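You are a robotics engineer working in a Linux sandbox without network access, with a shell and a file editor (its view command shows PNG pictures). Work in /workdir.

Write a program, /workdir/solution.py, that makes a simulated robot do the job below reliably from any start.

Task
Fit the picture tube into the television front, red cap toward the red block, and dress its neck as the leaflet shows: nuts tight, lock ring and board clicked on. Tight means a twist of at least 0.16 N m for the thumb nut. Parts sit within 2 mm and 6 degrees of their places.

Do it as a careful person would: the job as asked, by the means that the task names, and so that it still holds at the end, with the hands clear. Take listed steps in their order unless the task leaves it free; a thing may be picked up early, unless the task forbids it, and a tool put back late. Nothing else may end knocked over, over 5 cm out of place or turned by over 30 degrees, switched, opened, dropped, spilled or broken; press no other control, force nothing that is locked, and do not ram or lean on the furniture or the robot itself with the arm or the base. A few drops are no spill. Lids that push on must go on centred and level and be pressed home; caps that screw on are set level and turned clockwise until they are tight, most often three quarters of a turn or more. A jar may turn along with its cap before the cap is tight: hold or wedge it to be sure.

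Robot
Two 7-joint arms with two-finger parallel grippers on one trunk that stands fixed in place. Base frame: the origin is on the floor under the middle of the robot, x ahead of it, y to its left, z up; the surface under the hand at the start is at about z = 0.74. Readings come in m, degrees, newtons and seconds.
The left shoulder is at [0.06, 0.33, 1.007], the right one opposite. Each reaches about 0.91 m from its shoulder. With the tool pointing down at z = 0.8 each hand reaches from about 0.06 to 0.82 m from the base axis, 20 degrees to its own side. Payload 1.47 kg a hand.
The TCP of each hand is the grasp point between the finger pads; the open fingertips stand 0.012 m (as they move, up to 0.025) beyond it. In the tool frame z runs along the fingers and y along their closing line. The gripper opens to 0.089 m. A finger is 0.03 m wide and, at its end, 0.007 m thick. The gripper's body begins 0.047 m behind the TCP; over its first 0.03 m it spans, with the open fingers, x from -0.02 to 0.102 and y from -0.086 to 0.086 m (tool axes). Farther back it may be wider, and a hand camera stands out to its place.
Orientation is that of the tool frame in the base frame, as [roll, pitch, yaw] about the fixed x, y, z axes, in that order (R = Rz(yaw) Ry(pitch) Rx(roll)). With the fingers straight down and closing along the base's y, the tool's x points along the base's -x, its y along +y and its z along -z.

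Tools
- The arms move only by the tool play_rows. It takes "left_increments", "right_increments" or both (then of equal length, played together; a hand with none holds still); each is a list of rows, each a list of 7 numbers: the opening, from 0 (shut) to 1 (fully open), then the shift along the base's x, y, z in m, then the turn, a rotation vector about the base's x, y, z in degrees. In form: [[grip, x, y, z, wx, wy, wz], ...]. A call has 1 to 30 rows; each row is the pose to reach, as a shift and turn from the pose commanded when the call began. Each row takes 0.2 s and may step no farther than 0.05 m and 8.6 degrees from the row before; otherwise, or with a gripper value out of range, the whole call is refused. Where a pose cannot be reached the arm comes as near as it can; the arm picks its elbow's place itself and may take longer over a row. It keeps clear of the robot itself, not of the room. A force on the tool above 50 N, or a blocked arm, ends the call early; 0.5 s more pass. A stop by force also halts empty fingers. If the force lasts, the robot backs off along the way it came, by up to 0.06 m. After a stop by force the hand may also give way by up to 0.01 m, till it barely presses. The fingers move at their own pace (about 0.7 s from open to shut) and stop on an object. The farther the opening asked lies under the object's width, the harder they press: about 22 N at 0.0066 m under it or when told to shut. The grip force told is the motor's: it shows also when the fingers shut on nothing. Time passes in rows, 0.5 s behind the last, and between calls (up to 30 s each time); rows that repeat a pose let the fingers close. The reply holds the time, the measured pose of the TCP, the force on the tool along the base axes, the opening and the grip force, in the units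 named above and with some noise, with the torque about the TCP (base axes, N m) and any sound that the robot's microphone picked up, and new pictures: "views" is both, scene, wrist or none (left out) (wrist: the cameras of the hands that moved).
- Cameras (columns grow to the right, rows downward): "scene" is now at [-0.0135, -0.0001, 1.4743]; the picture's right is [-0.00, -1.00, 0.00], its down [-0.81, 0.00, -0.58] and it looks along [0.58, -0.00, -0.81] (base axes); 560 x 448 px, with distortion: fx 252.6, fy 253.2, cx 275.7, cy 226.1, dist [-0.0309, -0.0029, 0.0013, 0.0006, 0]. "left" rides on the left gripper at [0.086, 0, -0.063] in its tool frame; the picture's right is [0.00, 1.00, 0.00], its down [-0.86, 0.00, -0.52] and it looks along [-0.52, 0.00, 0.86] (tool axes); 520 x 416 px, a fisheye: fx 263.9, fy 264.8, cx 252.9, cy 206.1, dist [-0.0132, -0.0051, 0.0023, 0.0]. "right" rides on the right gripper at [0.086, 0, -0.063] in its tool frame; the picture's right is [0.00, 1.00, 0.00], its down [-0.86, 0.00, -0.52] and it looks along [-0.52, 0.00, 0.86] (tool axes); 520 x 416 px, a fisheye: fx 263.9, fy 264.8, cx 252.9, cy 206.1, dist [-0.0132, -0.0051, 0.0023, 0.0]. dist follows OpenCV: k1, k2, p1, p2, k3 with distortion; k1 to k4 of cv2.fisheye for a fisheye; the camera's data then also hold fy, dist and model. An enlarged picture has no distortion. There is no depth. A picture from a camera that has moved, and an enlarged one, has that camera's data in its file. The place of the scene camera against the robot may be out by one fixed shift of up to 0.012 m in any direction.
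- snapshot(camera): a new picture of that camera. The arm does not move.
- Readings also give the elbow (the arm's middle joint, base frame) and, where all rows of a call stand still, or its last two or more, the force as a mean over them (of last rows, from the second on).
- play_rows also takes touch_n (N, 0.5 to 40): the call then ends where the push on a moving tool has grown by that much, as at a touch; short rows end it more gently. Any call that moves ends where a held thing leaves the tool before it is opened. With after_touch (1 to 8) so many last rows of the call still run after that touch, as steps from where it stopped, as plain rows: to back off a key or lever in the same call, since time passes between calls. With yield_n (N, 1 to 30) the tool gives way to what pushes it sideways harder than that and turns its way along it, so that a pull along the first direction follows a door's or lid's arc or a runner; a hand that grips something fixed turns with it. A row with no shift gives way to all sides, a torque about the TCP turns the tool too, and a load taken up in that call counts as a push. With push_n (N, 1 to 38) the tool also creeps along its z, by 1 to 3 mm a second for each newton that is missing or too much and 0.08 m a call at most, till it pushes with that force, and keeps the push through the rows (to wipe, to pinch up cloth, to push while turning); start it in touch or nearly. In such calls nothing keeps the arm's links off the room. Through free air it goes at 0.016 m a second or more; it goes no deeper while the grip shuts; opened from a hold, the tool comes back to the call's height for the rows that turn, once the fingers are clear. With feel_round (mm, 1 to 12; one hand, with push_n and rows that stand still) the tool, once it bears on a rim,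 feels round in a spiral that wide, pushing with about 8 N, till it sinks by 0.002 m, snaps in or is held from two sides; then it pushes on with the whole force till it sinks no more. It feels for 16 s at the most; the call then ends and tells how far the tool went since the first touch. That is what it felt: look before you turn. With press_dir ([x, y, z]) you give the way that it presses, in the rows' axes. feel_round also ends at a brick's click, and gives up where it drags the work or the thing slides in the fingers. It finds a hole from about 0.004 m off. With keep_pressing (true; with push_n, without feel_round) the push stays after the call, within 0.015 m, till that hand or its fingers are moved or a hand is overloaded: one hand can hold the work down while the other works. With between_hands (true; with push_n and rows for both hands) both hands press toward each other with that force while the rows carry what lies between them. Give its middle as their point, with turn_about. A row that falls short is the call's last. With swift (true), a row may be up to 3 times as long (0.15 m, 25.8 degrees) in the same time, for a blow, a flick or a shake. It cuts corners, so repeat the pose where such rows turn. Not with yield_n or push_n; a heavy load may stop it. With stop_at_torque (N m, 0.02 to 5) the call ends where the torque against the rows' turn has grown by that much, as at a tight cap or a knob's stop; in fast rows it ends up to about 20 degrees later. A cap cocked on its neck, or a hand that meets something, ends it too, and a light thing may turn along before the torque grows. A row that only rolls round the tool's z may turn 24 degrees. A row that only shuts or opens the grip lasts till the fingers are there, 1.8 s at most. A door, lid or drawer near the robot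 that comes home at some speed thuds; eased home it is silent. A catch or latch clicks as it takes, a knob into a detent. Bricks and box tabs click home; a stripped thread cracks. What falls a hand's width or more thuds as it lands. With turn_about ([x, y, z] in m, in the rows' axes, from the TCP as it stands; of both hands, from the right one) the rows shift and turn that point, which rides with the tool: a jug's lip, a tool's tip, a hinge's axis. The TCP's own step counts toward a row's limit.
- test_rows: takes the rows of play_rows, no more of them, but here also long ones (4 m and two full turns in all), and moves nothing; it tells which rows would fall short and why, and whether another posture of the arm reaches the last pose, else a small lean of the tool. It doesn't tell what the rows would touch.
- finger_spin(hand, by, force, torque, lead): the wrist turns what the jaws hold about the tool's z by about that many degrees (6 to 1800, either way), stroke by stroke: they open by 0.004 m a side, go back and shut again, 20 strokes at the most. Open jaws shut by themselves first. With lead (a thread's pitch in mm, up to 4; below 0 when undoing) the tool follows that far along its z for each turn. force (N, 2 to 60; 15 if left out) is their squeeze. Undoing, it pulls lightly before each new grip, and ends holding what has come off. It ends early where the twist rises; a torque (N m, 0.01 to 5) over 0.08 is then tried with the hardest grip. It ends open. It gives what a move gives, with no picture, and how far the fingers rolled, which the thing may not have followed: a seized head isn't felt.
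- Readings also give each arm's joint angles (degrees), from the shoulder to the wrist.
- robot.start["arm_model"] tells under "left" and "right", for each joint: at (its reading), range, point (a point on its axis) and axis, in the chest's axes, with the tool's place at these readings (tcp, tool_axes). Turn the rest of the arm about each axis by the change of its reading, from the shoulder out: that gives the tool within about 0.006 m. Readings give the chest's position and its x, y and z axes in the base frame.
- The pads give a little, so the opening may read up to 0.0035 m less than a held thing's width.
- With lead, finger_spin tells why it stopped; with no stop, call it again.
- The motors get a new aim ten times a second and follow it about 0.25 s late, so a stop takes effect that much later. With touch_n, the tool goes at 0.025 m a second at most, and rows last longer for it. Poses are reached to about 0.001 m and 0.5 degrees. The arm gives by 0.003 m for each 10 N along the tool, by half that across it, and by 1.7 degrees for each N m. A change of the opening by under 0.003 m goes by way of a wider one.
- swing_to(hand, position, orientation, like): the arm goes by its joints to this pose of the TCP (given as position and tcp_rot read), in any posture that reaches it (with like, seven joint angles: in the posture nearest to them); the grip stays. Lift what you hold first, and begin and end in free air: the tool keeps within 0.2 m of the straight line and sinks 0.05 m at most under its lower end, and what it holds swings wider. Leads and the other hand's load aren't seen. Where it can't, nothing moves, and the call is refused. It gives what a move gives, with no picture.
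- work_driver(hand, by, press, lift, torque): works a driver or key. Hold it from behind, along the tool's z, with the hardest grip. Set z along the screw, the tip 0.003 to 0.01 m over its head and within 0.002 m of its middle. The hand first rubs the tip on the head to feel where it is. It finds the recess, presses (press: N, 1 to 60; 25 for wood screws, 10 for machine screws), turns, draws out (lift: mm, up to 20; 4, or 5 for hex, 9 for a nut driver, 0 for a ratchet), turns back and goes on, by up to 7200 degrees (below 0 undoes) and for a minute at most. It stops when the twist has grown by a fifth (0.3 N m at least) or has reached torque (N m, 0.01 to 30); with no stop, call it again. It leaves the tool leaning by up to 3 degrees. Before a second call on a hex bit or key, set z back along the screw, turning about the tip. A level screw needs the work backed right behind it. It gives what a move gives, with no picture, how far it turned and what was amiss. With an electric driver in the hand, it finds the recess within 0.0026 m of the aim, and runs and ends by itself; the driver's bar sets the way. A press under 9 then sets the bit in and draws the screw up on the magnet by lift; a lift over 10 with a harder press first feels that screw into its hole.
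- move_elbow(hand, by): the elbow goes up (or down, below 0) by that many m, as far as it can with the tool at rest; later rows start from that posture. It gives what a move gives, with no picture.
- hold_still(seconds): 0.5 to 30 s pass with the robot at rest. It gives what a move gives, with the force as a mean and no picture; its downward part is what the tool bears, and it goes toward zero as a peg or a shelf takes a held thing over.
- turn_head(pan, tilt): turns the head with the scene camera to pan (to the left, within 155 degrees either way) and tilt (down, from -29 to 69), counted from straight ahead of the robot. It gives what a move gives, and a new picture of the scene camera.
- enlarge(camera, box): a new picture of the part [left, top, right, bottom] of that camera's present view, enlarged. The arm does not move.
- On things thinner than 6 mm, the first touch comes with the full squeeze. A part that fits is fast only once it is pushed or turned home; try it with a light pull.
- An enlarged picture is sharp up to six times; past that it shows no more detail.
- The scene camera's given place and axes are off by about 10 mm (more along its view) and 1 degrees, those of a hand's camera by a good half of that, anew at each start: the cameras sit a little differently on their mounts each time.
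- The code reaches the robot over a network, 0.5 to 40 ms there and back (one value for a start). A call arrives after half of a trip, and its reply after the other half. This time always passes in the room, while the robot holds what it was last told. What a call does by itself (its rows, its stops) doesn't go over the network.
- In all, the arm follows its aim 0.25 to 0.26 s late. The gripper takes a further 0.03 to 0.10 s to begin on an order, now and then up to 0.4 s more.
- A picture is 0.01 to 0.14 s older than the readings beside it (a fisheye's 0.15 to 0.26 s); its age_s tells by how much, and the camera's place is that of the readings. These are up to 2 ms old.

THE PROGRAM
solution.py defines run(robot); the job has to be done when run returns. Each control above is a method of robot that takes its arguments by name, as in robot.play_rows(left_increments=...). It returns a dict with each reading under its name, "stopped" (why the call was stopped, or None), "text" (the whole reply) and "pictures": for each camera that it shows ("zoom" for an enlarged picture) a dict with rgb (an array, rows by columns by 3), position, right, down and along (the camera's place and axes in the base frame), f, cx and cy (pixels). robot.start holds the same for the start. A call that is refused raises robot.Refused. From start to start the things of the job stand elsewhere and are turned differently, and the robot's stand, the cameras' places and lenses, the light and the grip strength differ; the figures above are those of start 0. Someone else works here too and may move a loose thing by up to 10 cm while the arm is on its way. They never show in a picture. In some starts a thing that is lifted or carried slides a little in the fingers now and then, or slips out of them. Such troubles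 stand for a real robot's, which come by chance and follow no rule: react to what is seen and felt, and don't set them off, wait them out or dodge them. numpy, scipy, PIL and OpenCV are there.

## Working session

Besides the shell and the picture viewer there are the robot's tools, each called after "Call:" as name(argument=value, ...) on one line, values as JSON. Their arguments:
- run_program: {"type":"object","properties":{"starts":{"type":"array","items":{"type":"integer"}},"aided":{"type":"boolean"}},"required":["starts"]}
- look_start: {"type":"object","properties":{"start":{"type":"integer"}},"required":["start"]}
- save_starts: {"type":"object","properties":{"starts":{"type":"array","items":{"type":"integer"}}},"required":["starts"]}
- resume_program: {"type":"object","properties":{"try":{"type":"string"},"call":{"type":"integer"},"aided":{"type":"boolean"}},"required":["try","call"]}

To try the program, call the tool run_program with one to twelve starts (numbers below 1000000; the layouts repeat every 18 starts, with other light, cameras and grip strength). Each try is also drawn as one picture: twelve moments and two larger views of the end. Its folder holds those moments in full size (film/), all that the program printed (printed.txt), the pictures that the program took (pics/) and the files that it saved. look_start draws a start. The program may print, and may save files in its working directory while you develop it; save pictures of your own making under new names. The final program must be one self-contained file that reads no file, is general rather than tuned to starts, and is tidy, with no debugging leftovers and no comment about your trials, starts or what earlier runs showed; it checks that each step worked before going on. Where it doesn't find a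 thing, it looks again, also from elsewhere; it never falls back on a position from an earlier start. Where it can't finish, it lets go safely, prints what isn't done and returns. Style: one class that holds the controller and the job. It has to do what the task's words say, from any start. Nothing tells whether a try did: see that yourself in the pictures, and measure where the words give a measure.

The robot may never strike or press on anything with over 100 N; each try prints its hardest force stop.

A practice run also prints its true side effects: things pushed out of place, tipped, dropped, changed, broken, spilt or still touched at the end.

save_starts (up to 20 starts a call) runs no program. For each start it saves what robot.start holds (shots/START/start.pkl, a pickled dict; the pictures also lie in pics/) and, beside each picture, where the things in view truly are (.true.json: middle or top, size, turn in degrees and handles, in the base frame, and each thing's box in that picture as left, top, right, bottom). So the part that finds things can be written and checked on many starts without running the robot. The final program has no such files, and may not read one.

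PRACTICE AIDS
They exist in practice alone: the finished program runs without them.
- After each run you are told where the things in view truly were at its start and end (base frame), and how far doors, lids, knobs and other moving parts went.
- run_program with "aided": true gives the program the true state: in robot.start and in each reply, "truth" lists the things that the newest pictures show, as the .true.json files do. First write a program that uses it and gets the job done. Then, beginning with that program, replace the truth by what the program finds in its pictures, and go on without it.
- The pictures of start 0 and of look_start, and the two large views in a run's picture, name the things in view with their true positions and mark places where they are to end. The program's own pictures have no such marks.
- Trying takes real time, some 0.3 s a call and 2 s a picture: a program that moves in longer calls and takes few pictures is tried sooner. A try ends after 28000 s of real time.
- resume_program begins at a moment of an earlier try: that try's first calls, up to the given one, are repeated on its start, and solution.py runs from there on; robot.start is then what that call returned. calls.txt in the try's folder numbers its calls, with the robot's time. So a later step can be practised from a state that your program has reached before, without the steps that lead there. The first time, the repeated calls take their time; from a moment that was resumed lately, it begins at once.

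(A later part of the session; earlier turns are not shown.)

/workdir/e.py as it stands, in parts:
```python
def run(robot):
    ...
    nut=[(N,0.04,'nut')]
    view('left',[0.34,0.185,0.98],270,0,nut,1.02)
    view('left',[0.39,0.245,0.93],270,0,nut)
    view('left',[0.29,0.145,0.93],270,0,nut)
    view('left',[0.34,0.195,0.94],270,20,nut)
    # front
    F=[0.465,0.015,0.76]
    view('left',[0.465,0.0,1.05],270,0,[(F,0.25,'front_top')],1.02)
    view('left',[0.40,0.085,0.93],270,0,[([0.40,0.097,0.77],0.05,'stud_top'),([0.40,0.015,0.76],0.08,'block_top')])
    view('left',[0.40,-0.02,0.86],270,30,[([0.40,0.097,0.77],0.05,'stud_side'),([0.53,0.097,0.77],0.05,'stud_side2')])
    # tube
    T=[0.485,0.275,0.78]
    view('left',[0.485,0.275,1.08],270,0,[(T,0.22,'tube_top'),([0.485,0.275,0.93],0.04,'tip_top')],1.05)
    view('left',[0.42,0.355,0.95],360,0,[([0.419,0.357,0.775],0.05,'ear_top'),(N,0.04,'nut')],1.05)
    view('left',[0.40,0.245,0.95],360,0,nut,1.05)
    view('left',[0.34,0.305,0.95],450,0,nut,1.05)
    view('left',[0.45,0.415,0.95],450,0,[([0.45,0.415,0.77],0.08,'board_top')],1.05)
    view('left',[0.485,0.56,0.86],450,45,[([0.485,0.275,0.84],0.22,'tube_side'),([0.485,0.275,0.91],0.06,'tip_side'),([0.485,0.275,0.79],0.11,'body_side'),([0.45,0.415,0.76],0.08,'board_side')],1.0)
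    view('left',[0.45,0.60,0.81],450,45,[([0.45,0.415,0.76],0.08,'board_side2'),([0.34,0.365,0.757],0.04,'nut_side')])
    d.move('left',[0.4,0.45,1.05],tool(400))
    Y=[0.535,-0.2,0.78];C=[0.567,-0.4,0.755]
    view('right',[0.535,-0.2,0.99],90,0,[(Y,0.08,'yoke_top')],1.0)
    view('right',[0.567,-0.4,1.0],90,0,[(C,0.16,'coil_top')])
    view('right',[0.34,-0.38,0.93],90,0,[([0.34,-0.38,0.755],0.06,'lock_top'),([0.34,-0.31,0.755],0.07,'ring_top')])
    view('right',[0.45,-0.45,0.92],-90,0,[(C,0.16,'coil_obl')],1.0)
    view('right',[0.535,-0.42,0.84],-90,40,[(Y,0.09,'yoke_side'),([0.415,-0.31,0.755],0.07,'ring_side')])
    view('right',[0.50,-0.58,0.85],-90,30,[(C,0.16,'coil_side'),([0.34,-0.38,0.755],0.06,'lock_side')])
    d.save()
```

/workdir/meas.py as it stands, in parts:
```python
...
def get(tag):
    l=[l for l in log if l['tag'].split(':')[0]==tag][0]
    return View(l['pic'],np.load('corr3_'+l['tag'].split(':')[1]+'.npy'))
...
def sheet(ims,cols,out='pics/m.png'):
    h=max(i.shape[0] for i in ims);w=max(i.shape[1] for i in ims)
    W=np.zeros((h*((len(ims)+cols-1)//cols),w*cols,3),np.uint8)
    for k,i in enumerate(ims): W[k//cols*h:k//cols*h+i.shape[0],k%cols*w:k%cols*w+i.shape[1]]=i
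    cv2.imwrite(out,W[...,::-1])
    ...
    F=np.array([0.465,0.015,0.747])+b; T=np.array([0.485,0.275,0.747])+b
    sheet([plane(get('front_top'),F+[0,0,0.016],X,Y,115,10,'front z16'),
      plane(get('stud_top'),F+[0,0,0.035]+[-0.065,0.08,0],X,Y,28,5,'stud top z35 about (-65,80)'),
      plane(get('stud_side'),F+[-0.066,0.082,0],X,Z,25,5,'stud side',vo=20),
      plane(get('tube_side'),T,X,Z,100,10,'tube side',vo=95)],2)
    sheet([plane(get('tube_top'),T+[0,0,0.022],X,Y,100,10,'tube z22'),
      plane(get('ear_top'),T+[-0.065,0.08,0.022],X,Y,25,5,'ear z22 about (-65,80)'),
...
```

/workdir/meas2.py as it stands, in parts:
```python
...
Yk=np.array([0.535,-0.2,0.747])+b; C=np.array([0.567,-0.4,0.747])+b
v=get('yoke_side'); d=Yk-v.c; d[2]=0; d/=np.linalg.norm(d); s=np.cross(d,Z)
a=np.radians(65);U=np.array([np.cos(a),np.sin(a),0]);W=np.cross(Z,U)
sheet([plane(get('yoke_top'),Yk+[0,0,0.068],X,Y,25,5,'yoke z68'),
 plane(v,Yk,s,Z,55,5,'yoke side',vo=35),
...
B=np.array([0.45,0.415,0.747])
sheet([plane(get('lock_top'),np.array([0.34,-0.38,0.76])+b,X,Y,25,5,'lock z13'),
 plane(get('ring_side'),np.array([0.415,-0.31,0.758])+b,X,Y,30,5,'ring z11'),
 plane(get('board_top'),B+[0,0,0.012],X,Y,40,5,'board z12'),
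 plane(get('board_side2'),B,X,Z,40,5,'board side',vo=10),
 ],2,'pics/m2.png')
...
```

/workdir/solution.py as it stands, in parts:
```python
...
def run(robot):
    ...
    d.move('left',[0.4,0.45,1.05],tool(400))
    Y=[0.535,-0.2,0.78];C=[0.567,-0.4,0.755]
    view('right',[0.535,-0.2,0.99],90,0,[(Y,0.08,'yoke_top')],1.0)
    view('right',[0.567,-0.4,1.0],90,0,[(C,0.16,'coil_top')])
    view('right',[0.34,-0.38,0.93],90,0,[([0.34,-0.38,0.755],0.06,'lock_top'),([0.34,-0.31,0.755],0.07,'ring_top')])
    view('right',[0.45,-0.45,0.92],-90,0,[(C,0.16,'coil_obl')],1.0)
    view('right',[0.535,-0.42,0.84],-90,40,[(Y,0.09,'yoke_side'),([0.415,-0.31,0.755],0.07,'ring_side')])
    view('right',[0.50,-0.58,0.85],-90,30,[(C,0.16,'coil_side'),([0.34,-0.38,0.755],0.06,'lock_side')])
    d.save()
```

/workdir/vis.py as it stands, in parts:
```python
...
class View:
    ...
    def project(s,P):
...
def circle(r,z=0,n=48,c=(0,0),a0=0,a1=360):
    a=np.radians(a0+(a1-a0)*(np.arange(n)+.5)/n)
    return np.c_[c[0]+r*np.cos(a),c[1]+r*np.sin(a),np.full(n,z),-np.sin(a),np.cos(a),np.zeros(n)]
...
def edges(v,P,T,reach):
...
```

View /workdir/pics/m.png

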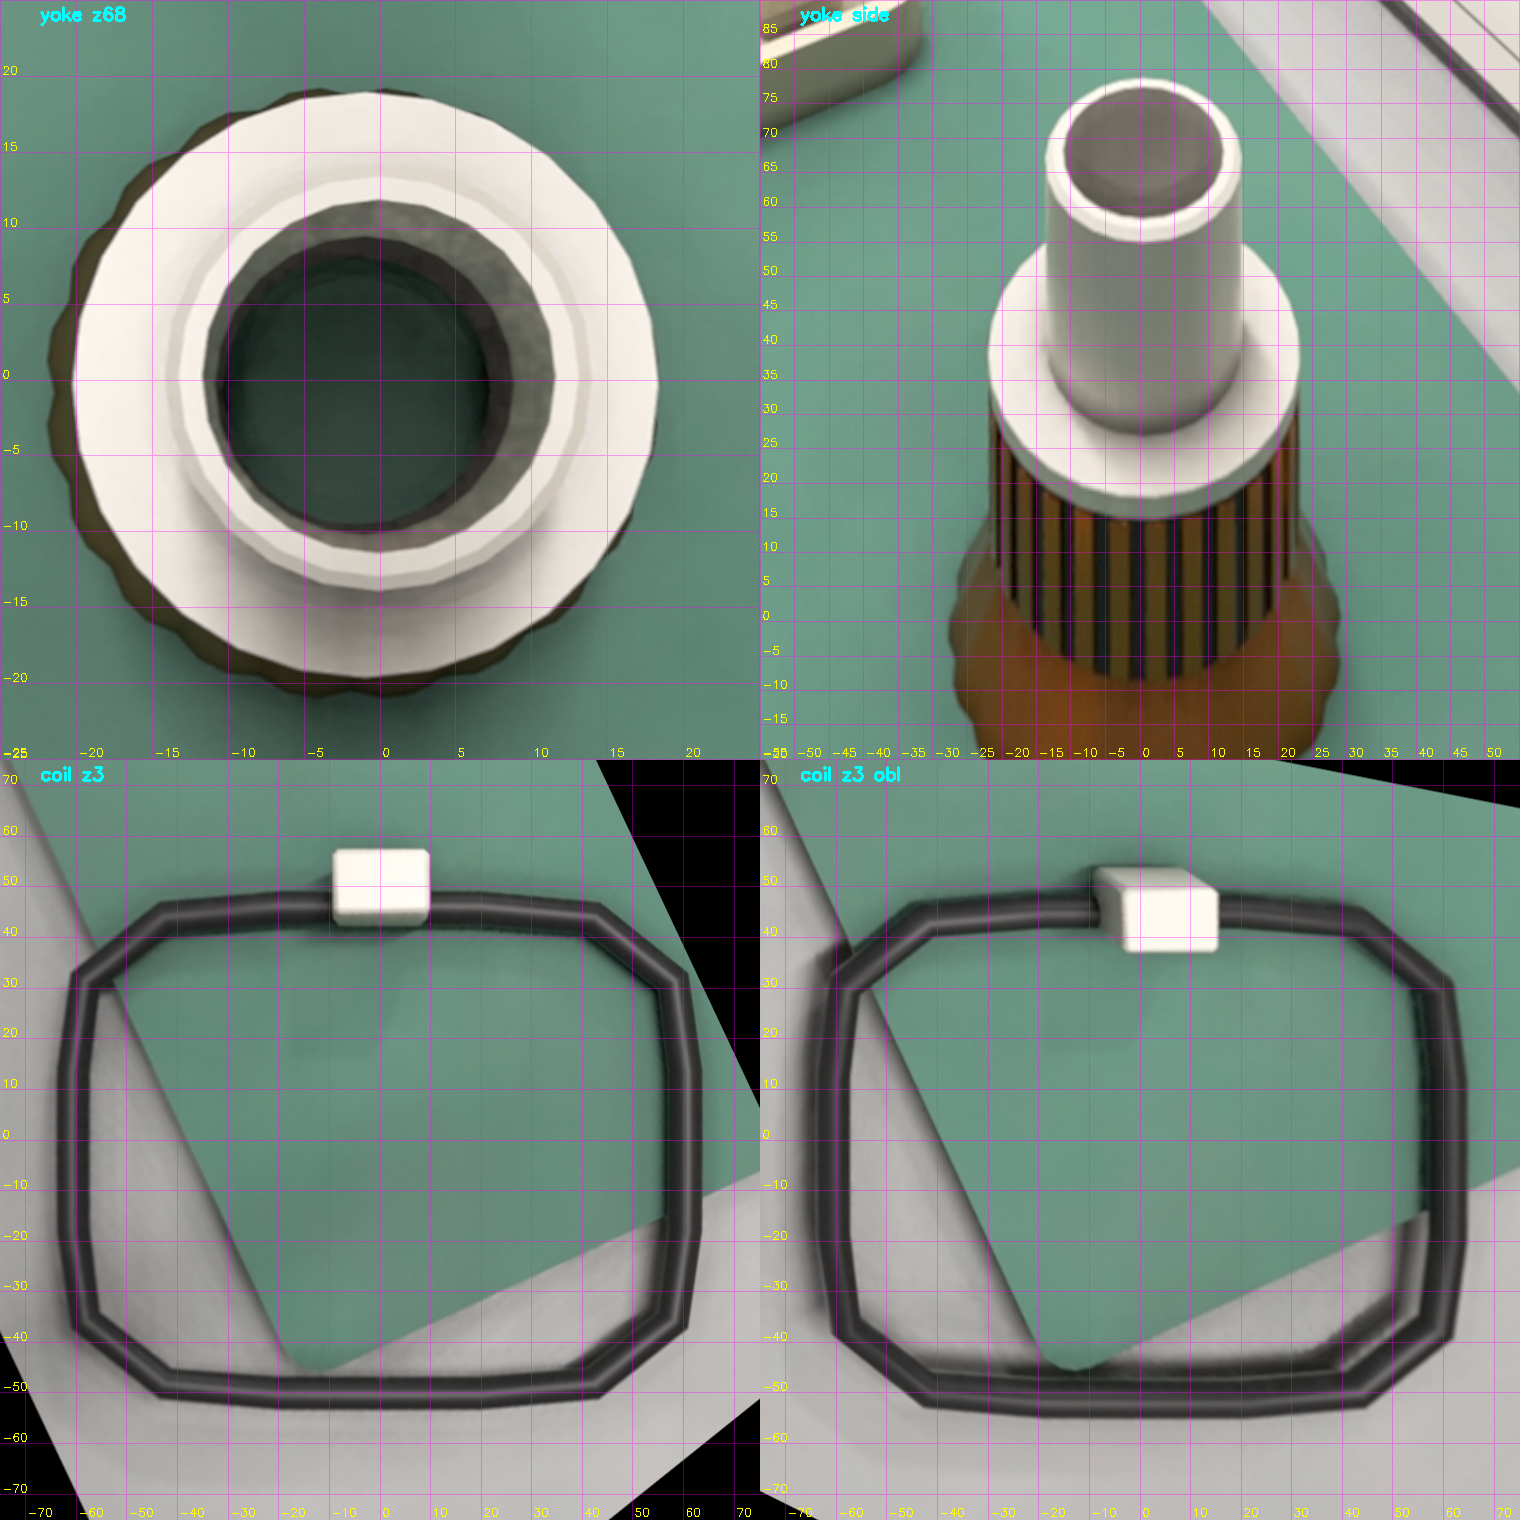

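View /workdir/pics/m2.png

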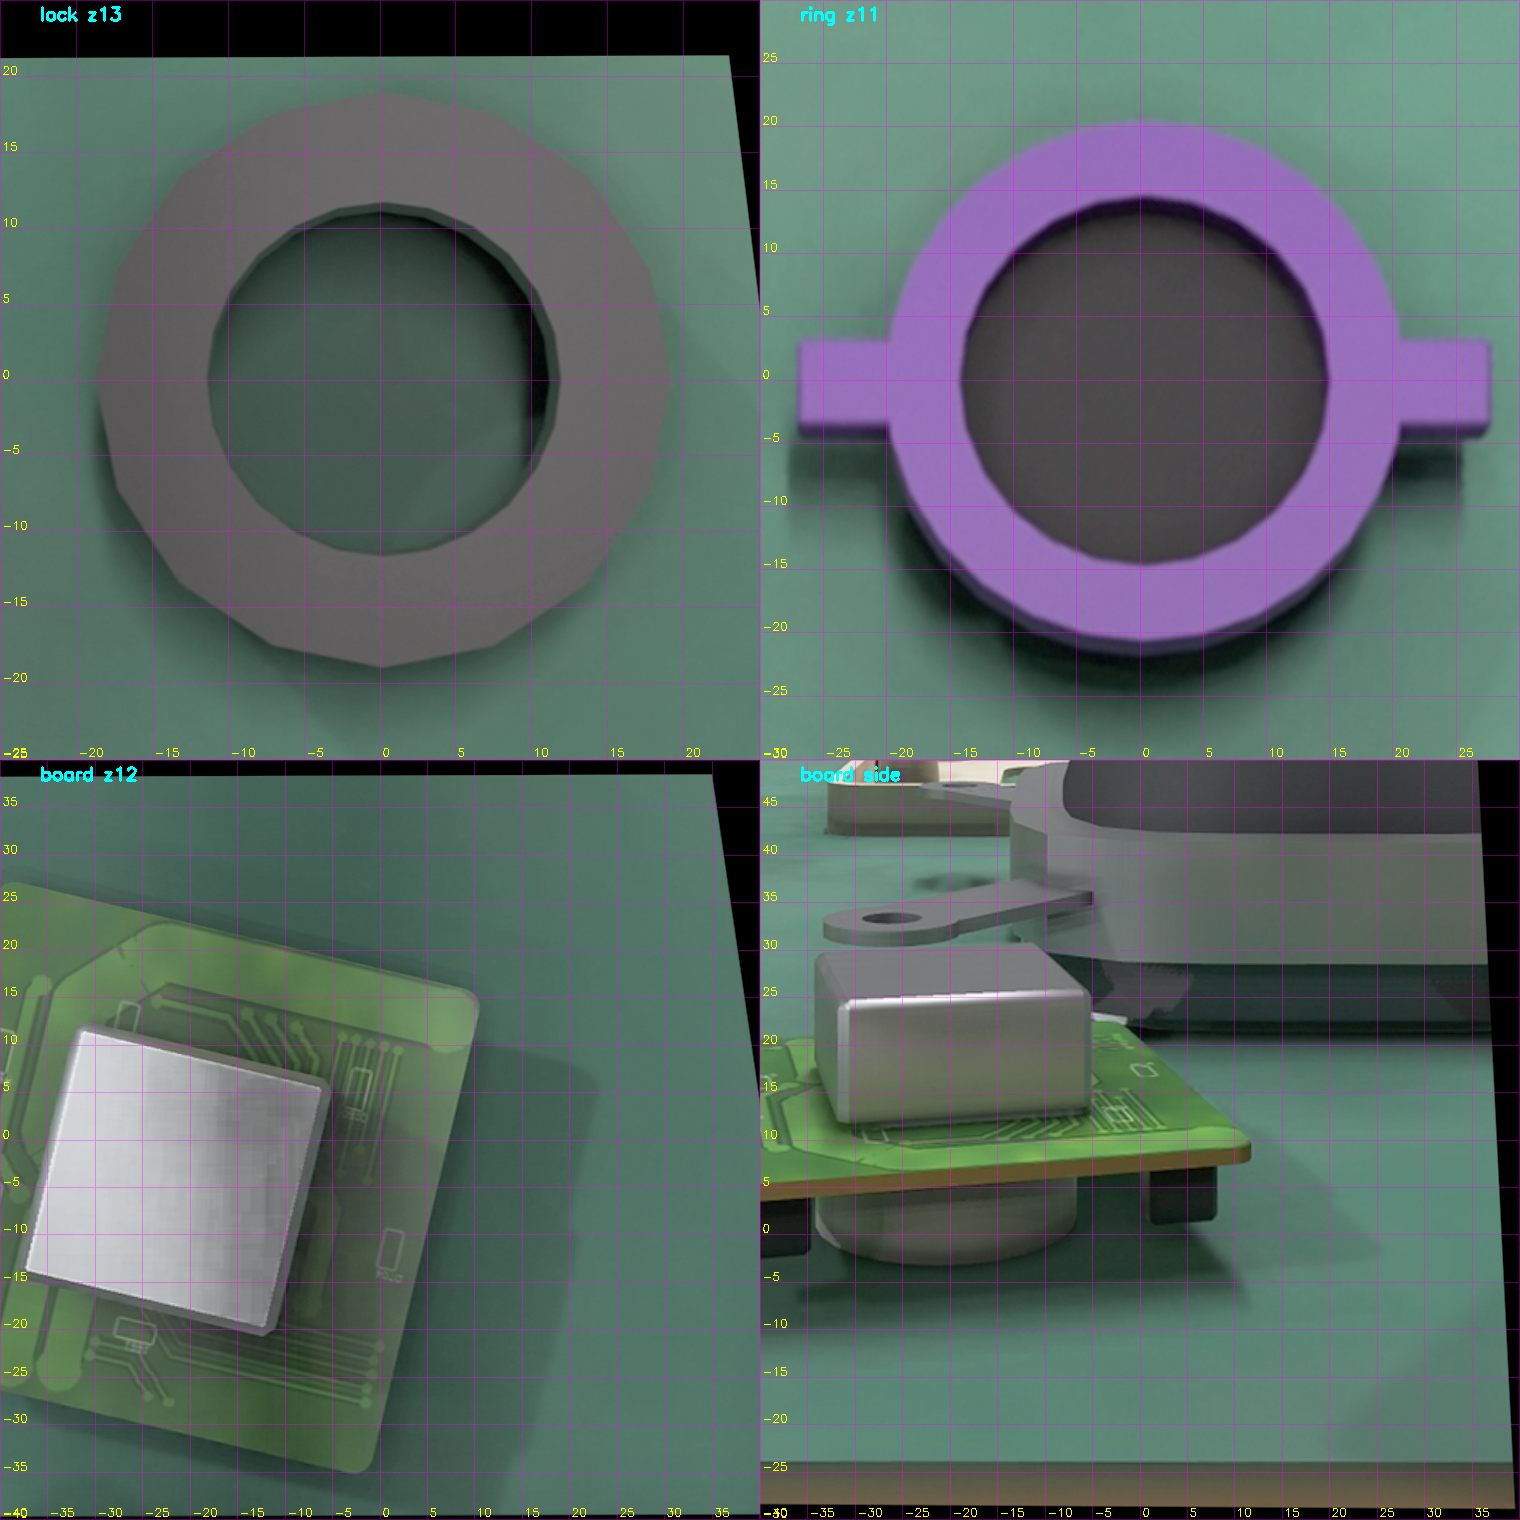

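View /workdir/pics/m3.png

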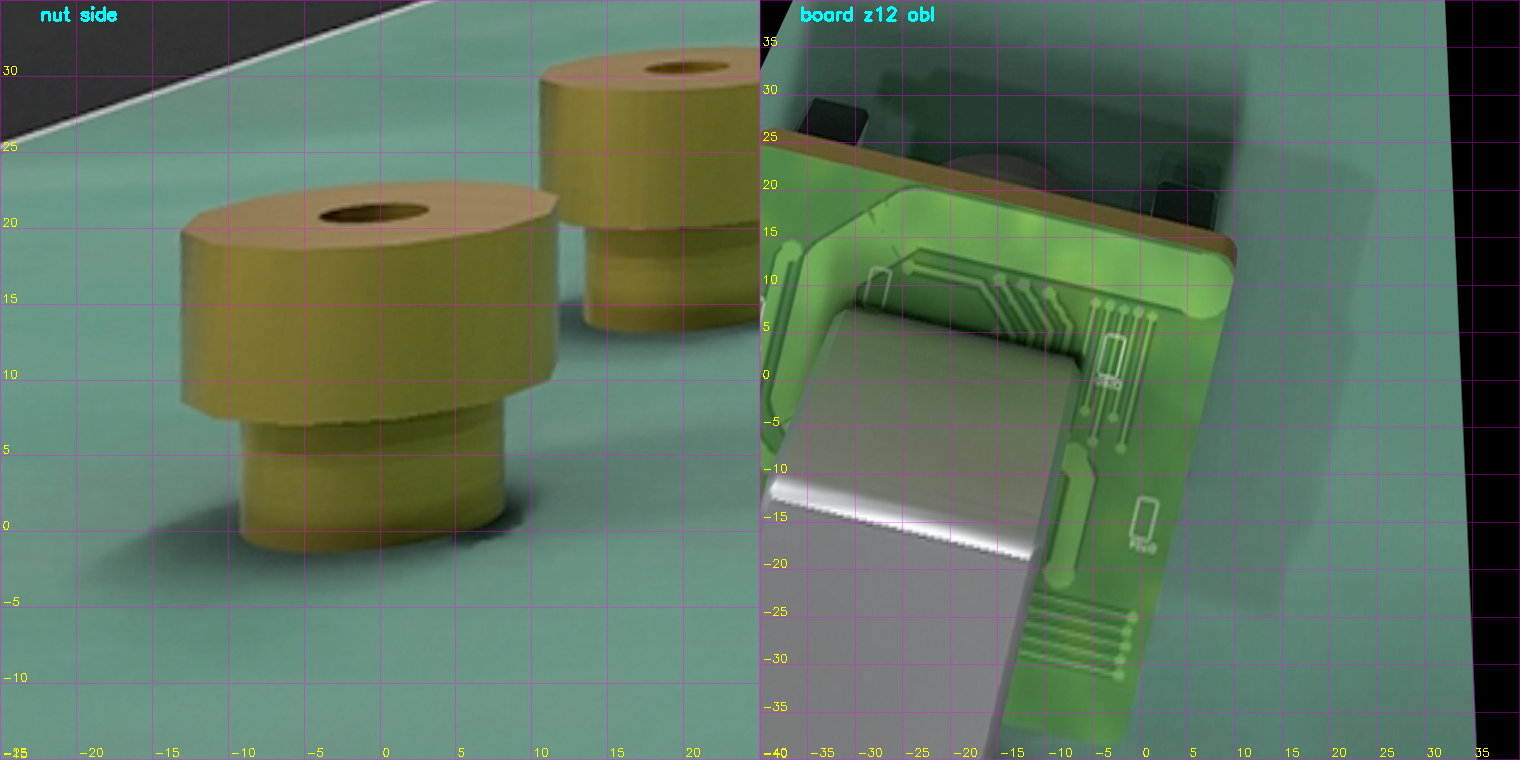

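```bash
cd /workdir; cat > meas3.py <<'E'
from meas import *
def rrect(a,b,r,z,n=20,corners=False):
    out=[]
    for s in(1,-1):
        t=np.linspace(-1,1,n)
        out.append(np.c_[t*(a-r),np.full(n,s*b),np.full(n,z),np.tile([-s,0,0],(n,1))])
        out.append(np.c_[np.full(n,s*a),t*(b-r),np.full(n,z),np.tile([0,s,0],(n,1))])
    return np.vstack(out)
def place(M,x):
    R=Rot.from_euler('z',x[3]).as_matrix(); return M[:,:3]@R.T+x[:3],M[:,3:]@R.T
def fit(tags,model,x0,names,prior=None,reaches=(5,3,3,2),show=None):
    V=[get(t) for t in tags]; x=np.array(x0,float); x0=x.copy()
    for reach in reaches:
        obs=[]
        for v in V:
            P,T=place(model(x[4:]),x); uv=v.project(P); ok=(uv>10).all(1)&(uv<510).all(1)
            e,n,w=edges(v,P,T,reach); ok&=w>4
            obs.append((ok,e,n))
        def res(x):
            P,T=place(model(x[4:]),x)
            return np.concatenate([((v.project(P)-e)*n).sum(1)[ok] for v,(ok,e,n) in zip(V,obs)]+[(x-x0)/prior])
        r=least_squares(res,x,x_scale=1e-3,loss='cauchy',f_scale=0.7); x=r.x
    print(np.round(x[:3],4),round(np.degrees(x[3]),2),dict(zip(names,np.round(x[4:]*1000,2).tolist())),np.median(abs(r.fun)))
    ims=[]
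    for v in V:
        im=v.rgb.copy()
        for u in v.project(place(model(x[4:]),x)[0]):
            if (abs(u)<1000).all(): cv2.circle(im,tuple(np.round(u*16).astype(int)),16,(255,0,255),-1,shift=4)
        ims.append(im)
    return ims
def front(p):
    return np.vstack([rrect(p[0],p[1],0.015,p[2],60),rrect(p[3],p[4],0.012,p[2],60),rrect(p[5],p[6],0.013,p[7])]+[circle(p[8],p[9],24,(i*0.082,j*0.066)) for i in(1,-1) for j in(1,-1)]+[circle(0.002,0.035,12,(i*0.082,j*0.066)) for i in(1,-1) for j in(1,-1)])
pr=np.r_[1,1,2e-5,1,np.full(10,0.002)]
ims=fit(['front_top','stud_top','stud_side','stud_side2','block_top'],front,[0.4646,0.0151,0.747,-np.pi/2,0.105,0.0875,0.014,0.101,0.0835,0.055,0.0425,0.004,0.008,0.024],'a b z ai bi wa wb wz pr pz'.split(),pr,(10,6,4,3,3))
def tube(p):
    return np.vstack([circle(p[0],p[2],16,(i*0.082,j*0.066)) for i in(1,-1) for j in(1,-1)]+[circle(p[1],p[2],24,(i*0.082,j*0.066),np.degrees(np.arctan2(j*66,i*82))-110,np.degrees(np.arctan2(j*66,i*82))+110) for i in(1,-1) for j in(1,-1)])
ims+=fit(['tube_top','ear_top','tube_side','board_side2'],tube,[0.4846,0.2751,0.747,-np.pi/2,0.00415,0.0095,0.022],'h r z'.split(),np.r_[1,1,2e-5,1,np.full(3,0.002)])
def board(p):
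    return np.vstack([rrect(p[0],p[1],0.004,p[2]),rrect(p[3],p[4],0.002,p[5])])
ims+=fit(['board_top','board_side','board_side2'],board,[0.4297,0.4107,0.747,np.radians(-13.5),0.026,0.026,0.0136,0.0118,0.0118,0.0275],'a b z ca cb cz'.split(),np.r_[1,1,2e-5,1,np.full(6,0.002)],(14,10,6,4,3))
sheet(ims,4)
ims=fit(['yoke_top','yoke_side'],lambda p:np.vstack([circle(p[0],0.068),circle(p[1],0.068),circle(p[2],p[3])]),[0.5354,-0.2007,0.747,0,0.0117,0.0132,0.0225,0.04],'ri ro rf zf'.split(),np.r_[1,1,2e-5,1e-6,np.full(4,0.002)])
ims+=fit(['lock_top','lock_side'],lambda p:np.vstack([circle(p[0],0.013),circle(p[1],0.013)]),[0.3404,-0.3807,0.747,0,0.0117,0.0188],'ri ro'.split(),np.r_[1,1,2e-5,1e-6,np.full(2,0.002)])
ims+=fit(['ring_side'],lambda p:np.vstack([circle(p[0],0.011),circle(p[1],0.011)]),[0.4154,-0.3107,0.747,0,0.0146,0.0205],'ri ro'.split(),np.r_[1,1,2e-5,1e-6,np.full(2,0.002)])
E
python3 meas3.py
```

```text
[0.4648 0.0151 0.7473] -89.9 {'a': 104.88, 'b': 87.43, 'z': 14.16, 'ai': 100.85, 'bi': 83.45, 'wa': 55.92, 'wb': 43.01, 'wz': 2.77, 'pr': 7.91, 'pz': 24.03} 0.27529532264778356
[0.4847 0.2753 0.747 ] -89.9 {'h': 4.08, 'r': 9.37, 'z': 22.84} 0.49858183542952084
[0.4294 0.4111 0.747 ] -13.39 {'a': 25.95, 'b': 25.93, 'z': 14.23, 'ca': 12.04, 'cb': 12.01, 'cz': 27.15} 0.2855782444346567
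[ 0.5353 -0.2005  0.747 ] -0.0 {'ri': 11.57, 'ro': 13.1, 'rf': 22.39, 'zf': 40.06} 0.5455237556865443
[ 0.3407 -0.3807  0.7466] 0.0 {'ri': 11.61, 'ro': 18.79} 0.19178315763438852
[ 0.4158 -0.3108  0.747 ] 0.0 {'ri': 14.55, 'ro': 20.46} 0.06077399210816222
```

View /workdir/pics/m.png

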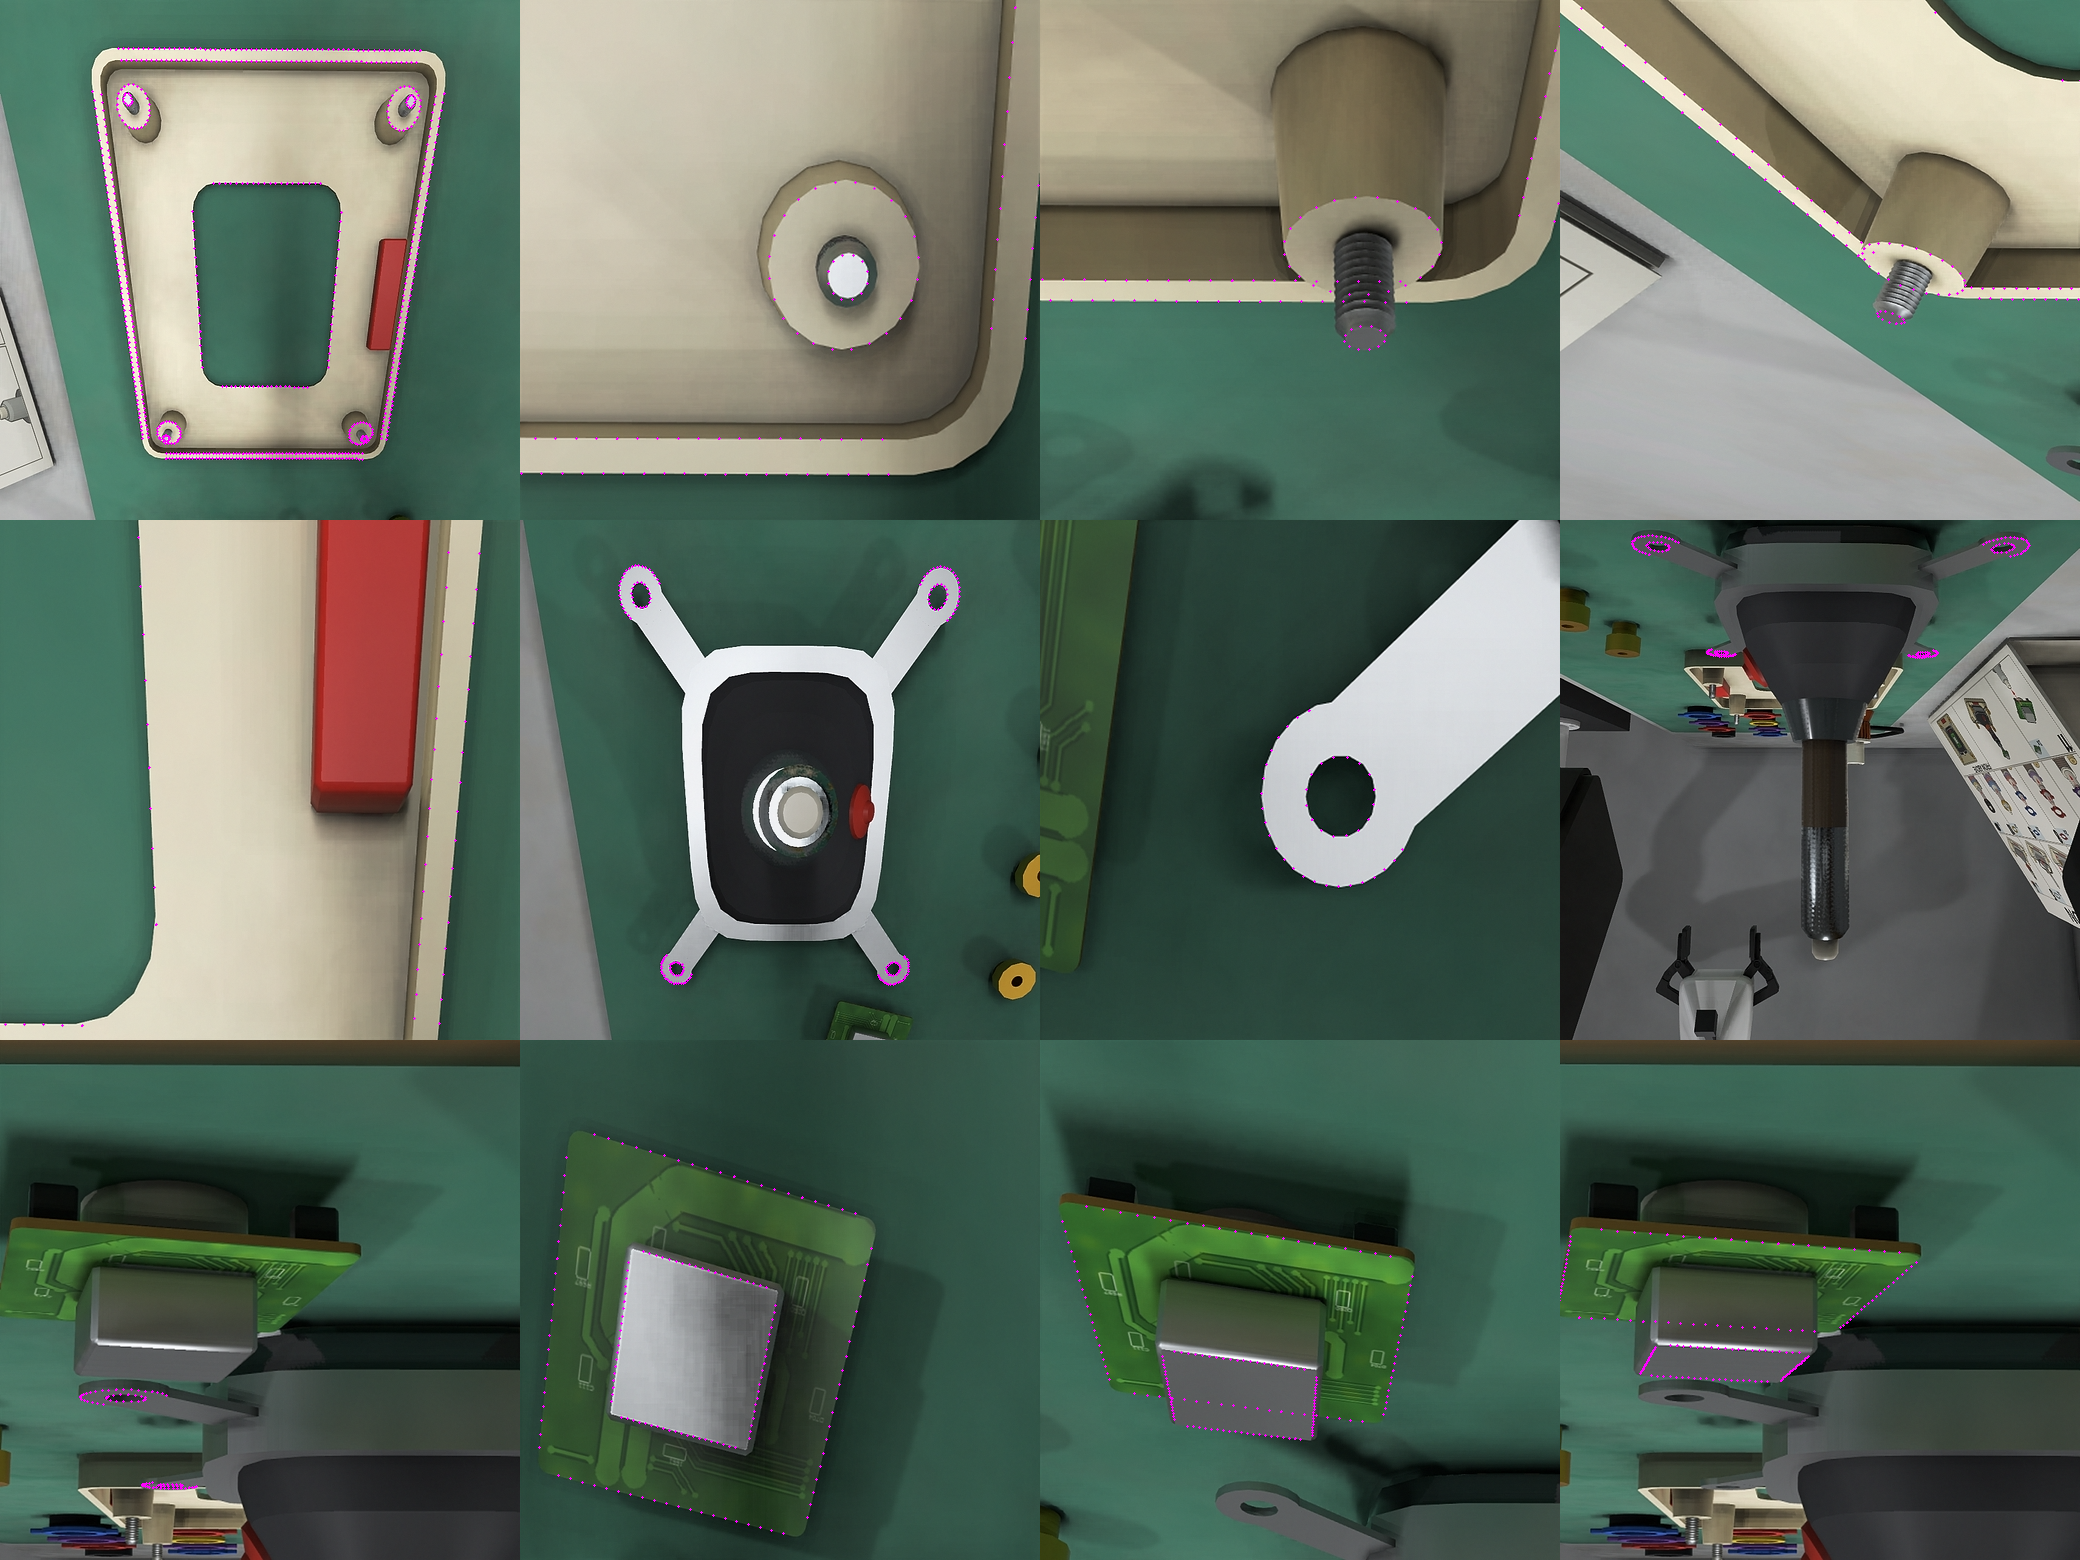

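```bash
cd /workdir; cat > devlib.py <<'E'
import numpy as np, pickle, json
from scipy.spatial.transform import Rotation as Rot
def Rz(d): return Rot.from_euler('z',d,degrees=True).as_matrix()
def Ry(d): return Rot.from_euler('y',d,degrees=True).as_matrix()
def Rx(d): return Rot.from_euler('x',d,degrees=True).as_matrix()
DOWN=np.diag([-1.,1,-1])
def wrap(a): return (a+180)%360-180
def tool(az,lean=0,roll=0): return Rz(az-180)@Ry(-lean)@Rx(roll)@DOWN
def tip(w): return 0.0591+0.0595-0.15+np.sqrt(0.055**2-(w/2-0.009)**2)
SH={'left':np.array([0.06,0.33]),'right':np.array([0.06,-0.33])}
class Dev:
    def __init__(s,robot):
        s.r=robot; s.last=robot.start; s.grip={h:(1. if robot.start[h+'_finger_force']<3 else 0.) for h in SH}
        s.cmd={h:s.pose(h) for h in('left','right')}
        s.log=[]
    def pose(s,h):
        return np.array(s.last[h+'_position']),Rot.from_euler('xyz',s.last[h+'_tcp_rot'],degrees=True).as_matrix()
    def show(s,h,tag=''):
        L=s.last
        print(tag,'t',L['t'],h,L[h+'_position'],L[h+'_tcp_rot'],'J7',L[h+'_joint angles'][6],'F',L.get(h+'_mean force',L[h+'_force']),'M',L[h+'_moment'],'w',L[h+'_grip_width'],L[h+'_finger_force'],L['stopped'],{k:v for k,v in L.items() if not k.startswith(('left_','right_','chest','head')) and k not in('t','text','stopped','pictures','arm_model') and 'joints allow' not in k})
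    def move(s,h,p=None,R=None,grip=None,step=0.04,ang=8,hold=0,**kw):
        p0,R0=s.cmd[h]; p=p0 if p is None else np.array(p,float)
        if R is None: R=R0
        if grip is not None: s.grip[h]=grip
        az=lambda R:np.degrees(np.arctan2(R[1,0],R[0,0])); be=lambda p:np.degrees(np.arctan2(*(p[:2]-SH[h])[::-1]))
        j=s.last[h+'_joint angles'][6]*(1 if h=='left' else -1)
        ps0=j+wrap(az(R0)-be(p0)-j); da=wrap(az(R)-be(p))-ps0+be(p)-be(p0)
        tv=Rot.from_matrix((Rz(da)@R0).T@R).as_rotvec(degrees=True)
        n=int(max(1,np.ceil(np.linalg.norm(p-p0)/step),np.ceil((abs(da)+np.linalg.norm(tv))/ang)))
        poses=[(p0+(p-p0)*u,Rz(da*u)@R0@Rot.from_rotvec(tv*u,degrees=True).as_matrix()) for u in np.arange(1,n+1)/n]+[(p,R)]*hold
        while poses:
            k=20 if abs(da)>150 else 30
            part,poses=poses[:k],poses[k:]
            p0,R0=s.cmd[h]
            rows=[[float(s.grip[h]),*map(float,q-p0),*map(float,Rot.from_matrix(Q@R0.T).as_rotvec(degrees=True))] for q,Q in part]
            s.last=s.r.play_rows(**{h+'_increments':rows},**kw)
            s.cmd[h]=part[-1]
            if s.last['stopped']: s.cmd[h]=s.pose(h); break
        q,Q=s.pose(h)
        if np.linalg.norm(q-s.cmd[h][0])>0.008: s.cmd[h]=(q,Q); print('SHORT')
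        s.show(h,'err '+str(np.round((q-p)*1000,1)))
        return s.last
    def up(s,h,z,**kw):
        p=s.cmd[h][0]; return s.move(h,[p[0],p[1],z],**kw)
    def shut(s,h,w=0):
        s.move(h,grip=w/0.089); return s.move(h,hold=3)
    def call(s,h,name,**kw):
        s.last=getattr(s.r,name)(**kw); s.show(h,name); 
        if name!='hold_still': s.cmd[h]=s.pose(h)
        return s.last
    def keep(s,rep,tag):
        for c,p in rep['pictures'].items():
            s.log.append(dict(tag=tag,cam=c,pic=p,read={k:v for k,v in s.last.items() if k not in('pictures','arm_model')}))
        s.save()
        return rep
    def snap(s,c,tag=''): return s.keep(s.r.snapshot(camera=c),tag+':'+c)['pictures'][c]
    def zoom(s,c,box,tag=''): return s.keep(s.r.enlarge(camera=c,box=[int(b) for b in box]),tag+':'+c)['pictures']['zoom']
    def proj(s,h,P):
        p,R=s.pose(h); c=p+R@np.array([0.086,0,-0.063])
        A=np.array([[0,1,0],[-0.856,0,-0.517],[-0.517,0,0.856]])@R.T
        v=A@(np.array(P)-c); r=np.hypot(v[0],v[1]); th=np.arctan2(r,v[2])
        return np.array([255,207])+264*th*v[:2]/max(r,1e-9),np.linalg.norm(v)
    def zoom_at(s,h,P,size,tag=''):
        u,d=s.proj(h,P); w=max(264*np.arctan(size/d/2),43); hh=w
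        return s.zoom(h,[max(0,u[0]-w),max(0,u[1]-hh),min(520,u[0]+w),min(416,u[1]+hh)],tag)
    def save(s): pickle.dump(s.log,open('log.pkl','wb'))
E
cat > e.py <<'E'
def run(robot):
    d=Dev(robot); L='left';Rr='right'
    d.move(L,[0.36,0.3,1.05],tool(270))
    d.move(Rr,[0.57,-0.175,0.92],tool(175,25),hold=3)
    d.snap(Rr); d.zoom_at(Rr,[0.67,-0.175,0.80],0.08,'leaflet')
    d.move(Rr,[0.33,-0.45,1.05],tool(90))
    # fingertip against the mat
    for w in (0.041,0.0):
        d.move(L,[0.30,0.10,0.80],tool(270),grip=w/0.089,hold=3)
        d.up(L,0.778,step=0.01)
        d.up(L,0.76,step=0.001,touch_n=4); d.call(L,'hold_still',seconds=0.5); print('tip model',tip(d.last['left_grip_width'])+0.747)
        d.up(L,0.80)
    d.up(L,1.0,grip=0.6)
    T=np.array([0.485,0.275,0]); F=np.array([0.465,0.015,0])
    d.move(L,T+[0,0,1.0],tool(270),hold=3); d.zoom_at(L,T+[0,0,0.77],0.25,'tube_hover')
    d.up(L,0.904,step=0.015,hold=2); d.shut(L); d.call(L,'hold_still',seconds=1)
    d.up(L,0.95,step=0.01); d.call(L,'hold_still',seconds=1)
    d.move(L,F+[0,0,0.95],step=0.025,hold=3); d.snap(L,'tube_carried')
    d.up(L,0.925,step=0.005,hold=3); d.zoom_at(L,F+[0,0,0.785],0.25,'tube_held')
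    d.up(L,0.90,step=0.0015,touch_n=6); d.call(L,'hold_still',seconds=0.5)
    d.move(L,grip=0.6); d.up(L,1.0,hold=3); d.zoom_at(L,F+[0,0,0.77],0.25,'tube_placed')
    N=np.array([0.34,0.245,0]); S=F+[-0.066,0.082,0]
    d.move(L,N+[0,0,1.0],tool(270),grip=0.45); d.up(L,0.82,hold=3); d.zoom_at(L,N+[0,0,0.767],0.06,'nut_hover')
    d.up(L,0.747+0.008+tip(0.022),step=0.01,hold=2); d.shut(L)
    d.up(L,0.86); d.move(L,S+[0,0,0.86],tool(130),step=0.03)
    d.up(L,0.825,step=0.01,hold=3); d.zoom_at(L,S+[0,0,0.80],0.07,'nut_held')
    d.up(L,0.80,step=0.001,touch_n=3); d.call(L,'hold_still',seconds=0.5); d.zoom_at(L,S+[0,0,0.79],0.07,'nut_on')
    d.up(L,0.83,step=0.005)
    d.move(L,N+[0,0,0.86],tool(0))
    for by in (45,100,400):
        r=d.call(L,'finger_spin',hand=L,by=by,force=15,torque=0.2,lead=1.0); print(r['text']); break
    d.save()
E
python3 - <<'E'
s=open('/workdir/e.py').read()
s=s[:s.index("    d.up(L,0.83,step=0.005)")]+"    d.save()\n"
open('/workdir/e.py','w').write(s)
E
cat devlib.py e.py > solution.py
```

```text
(no output)
```

Call:
run_program(starts=[3])

```text
start 3: the program ran to its end; ended at 73 s after 47 calls; force stops 0; side effects: crt nut2 is still touched; picture: runs/009_start3/film.png
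truly, at the start (base frame, m): television front middle [0.465, 0.015, 0.764], turned -90.0 degrees; picture tube middle [0.485, 0.275, 0.839], turned -90.0 degrees; degaussing coil middle [0.567, -0.4, 0.755], turned 65.0 degrees; deflection yoke middle [0.535, -0.2, 0.781], turned -90.0 degrees; purple magnet ring middle [0.34, -0.24, 0.756], turned 0.0 degrees; purple magnet ring middle [0.415, -0.31, 0.756], turned 0.0 degrees; red magnet ring middle [0.415, -0.17, 0.756], turned 0.0 degrees; red magnet ring middle [0.34, -0.31, 0.756], turned 0.0 degrees; blue magnet ring middle [0.415, -0.38, 0.756], turned 0.0 degrees; blue magnet ring middle [0.34, -0.17, 0.756], turned 0.0 degrees; spacer ring middle [0.415, -0.24, 0.756], turned -90.0 degrees; thumb nut middle [0.34, 0.365, 0.757], turned -90.0 degrees; thumb nut middle [0.34, 0.305, 0.757], turned -90.0 degrees; thumb nut middle [0.34, 0.245, 0.757], turned -90.0 degrees; thumb nut middle [0.352, 0.183, 0.757], turned -63.0 degrees; lock ring middle [0.34, -0.38, 0.753], turned -90.0 degrees
truly, at the end (base frame, m): television front middle [0.464, 0.016, 0.764], turned -90.0 degrees; picture tube middle [0.465, 0.015, 0.843], turned -90.0 degrees; degaussing coil middle [0.567, -0.4, 0.755], turned 65.0 degrees; deflection yoke middle [0.535, -0.2, 0.781], turned -90.0 degrees; purple magnet ring middle [0.34, -0.24, 0.756], turned 0.0 degrees; purple magnet ring middle [0.415, -0.31, 0.756], turned 0.0 degrees; red magnet ring middle [0.415, -0.17, 0.756], turned 0.0 degrees; red magnet ring middle [0.34, -0.31, 0.756], turned 0.0 degrees; blue magnet ring middle [0.415, -0.38, 0.756], turned 0.0 degrees; blue magnet ring middle [0.34, -0.17, 0.756], turned 0.0 degrees; spacer ring middle [0.415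, -0.24, 0.756], turned -90.0 degrees; thumb nut middle [0.34, 0.365, 0.757], turned -90.0 degrees; thumb nut middle [0.34, 0.305, 0.757], turned -90.0 degrees; thumb nut middle [0.398, 0.098, 0.789], turned 130.0 degrees; thumb nut middle [0.352, 0.183, 0.757], turned -63.0 degrees; lock ring middle [0.34, -0.38, 0.753], turned -90.0 degrees
e row's line, as far along as the tool got {'stopped in row 16 (left hand)': "the force on the tool changed by as much as was asked; the commanded pose now lies on the row's line, as far along as the tool got"}
hold_still t 47.2 left [0.4651, 0.0146, 0.9074] [-179.9, -0.3, -90.2] J7 -50.3 F [-0.16, 0.14, -5.5] M [0.06, -0.02, -0.02] w 0.0226 25.7 None {}
err [0.1 0.2 0.1] t 48.3 left [0.4652, 0.0146, 0.9075] [-179.8, -0.3, -90.2] J7 -50.3 F [-0.11, -0.19, -1.11] M [-0.03, 0.01, -0.05] w 0.0529 0.1 None {}
err [ 2.2  1.3 -2.2] t 50.0 left [0.4673, 0.0157, 0.9978] [-179.9, -0.3, -90.2] J7 -51.4 F [-0.13, 0.41, 0.07] M [0.0, 0.01, 0.01] w 0.0529 0.0 None {}
err [-0.8  0.8  0.7] t 52.0 left [0.3392, 0.2458, 1.0007] [-179.8, -0.4, -90.2] J7 -73.0 F [0.0, -1.1, 0.2] M [0.04, -0.01, 0.02] w 0.0398 0.0 None {}
err [-2.6  1.   0.8] t 54.1 left [0.3374, 0.246, 0.8208] [-179.8, 0.1, -90.2] J7 -72.4 F [0.25, -0.14, -0.24] M [-0.01, 0.03, 0.0] w 0.0398 0.1 None {}
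err [-1.5  0.7  0.8] t 56.0 left [0.3385, 0.2457, 0.7794] [-179.8, 0.1, -90.2] J7 -72.5 F [0.13, -0.28, 0.03] M [0.01, -0.02, 0.01] w 0.0398 0.0 None {}
err [-1.5  0.7  0.8] t 56.9 left [0.3385, 0.2457, 0.7794] [-179.8, 0.1, -90.2] J7 -72.5 F [-0.45, 0.09, 0.43] M [-0.03, 0.02, -0.01] w 0.0227 26.3 None {}
err [-1.5  0.7  0.8] t 58.2 left [0.3385, 0.2457, 0.7794] [-179.8, 0.1, -90.2] J7 -72.5 F [0.01, -0.17, 0.52] M [0.0, 0.04, -0.02] w 0.0227 26.0 None {}
err [-0.1  0.7 -0.6] t 59.3 left [0.3399, 0.2457, 0.8594] [-179.8, 0.1, -90.1] J7 -72.4 F [-0.2, -0.5, -0.8] M [0.03, 0.02, 0.0] w 0.0227 25.6 None {}
err [-0.4  0.8  0. ] t 65.9 left [0.3986, 0.0978, 0.86] [-179.9, -0.1, 130.0] J7 162.5 F [-0.4, 0.2, 0.6] M [0.02, 0.02, 0.03] w 0.0227 26.0 None {}
err [-0.7  0.5  1. ] t 67.8 left [0.3983, 0.0975, 0.826] [-179.9, -0.1, 129.9] J7 166.7 F [-0.12, -0.21, -0.53] M [0.01, 0.01, 0.0] w 0.0227 26.3 None {}
err [-0.5  0.4 11.5] t 71.5 left [0.3985, 0.0974, 0.8115] [-179.8, -0.1, 129.9] J7 168.8 F [0.1, -0.2, 0.4] M [0.01, 0.0, -0.01] w 0.0227 25.8 stopped in row 16 (left hand): the force on the tool changed by as much as was asked; the commanded pose now lies on the row's line, as far along as the tool got {'stopped in row 16 (left hand)': "the force on the tool changed by as much as was asked; the commanded pose now lies on the row's line, as far along as the tool got"}
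hold_still t 72.5 left [0.3985, 0.0975, 0.8115] [-179.8, 0.0, 129.8] J7 168.7 F [0.19, -2.18, -0.38] M [0.02, -0.01, -0.01] w 0.0227 25.6 None {}
```

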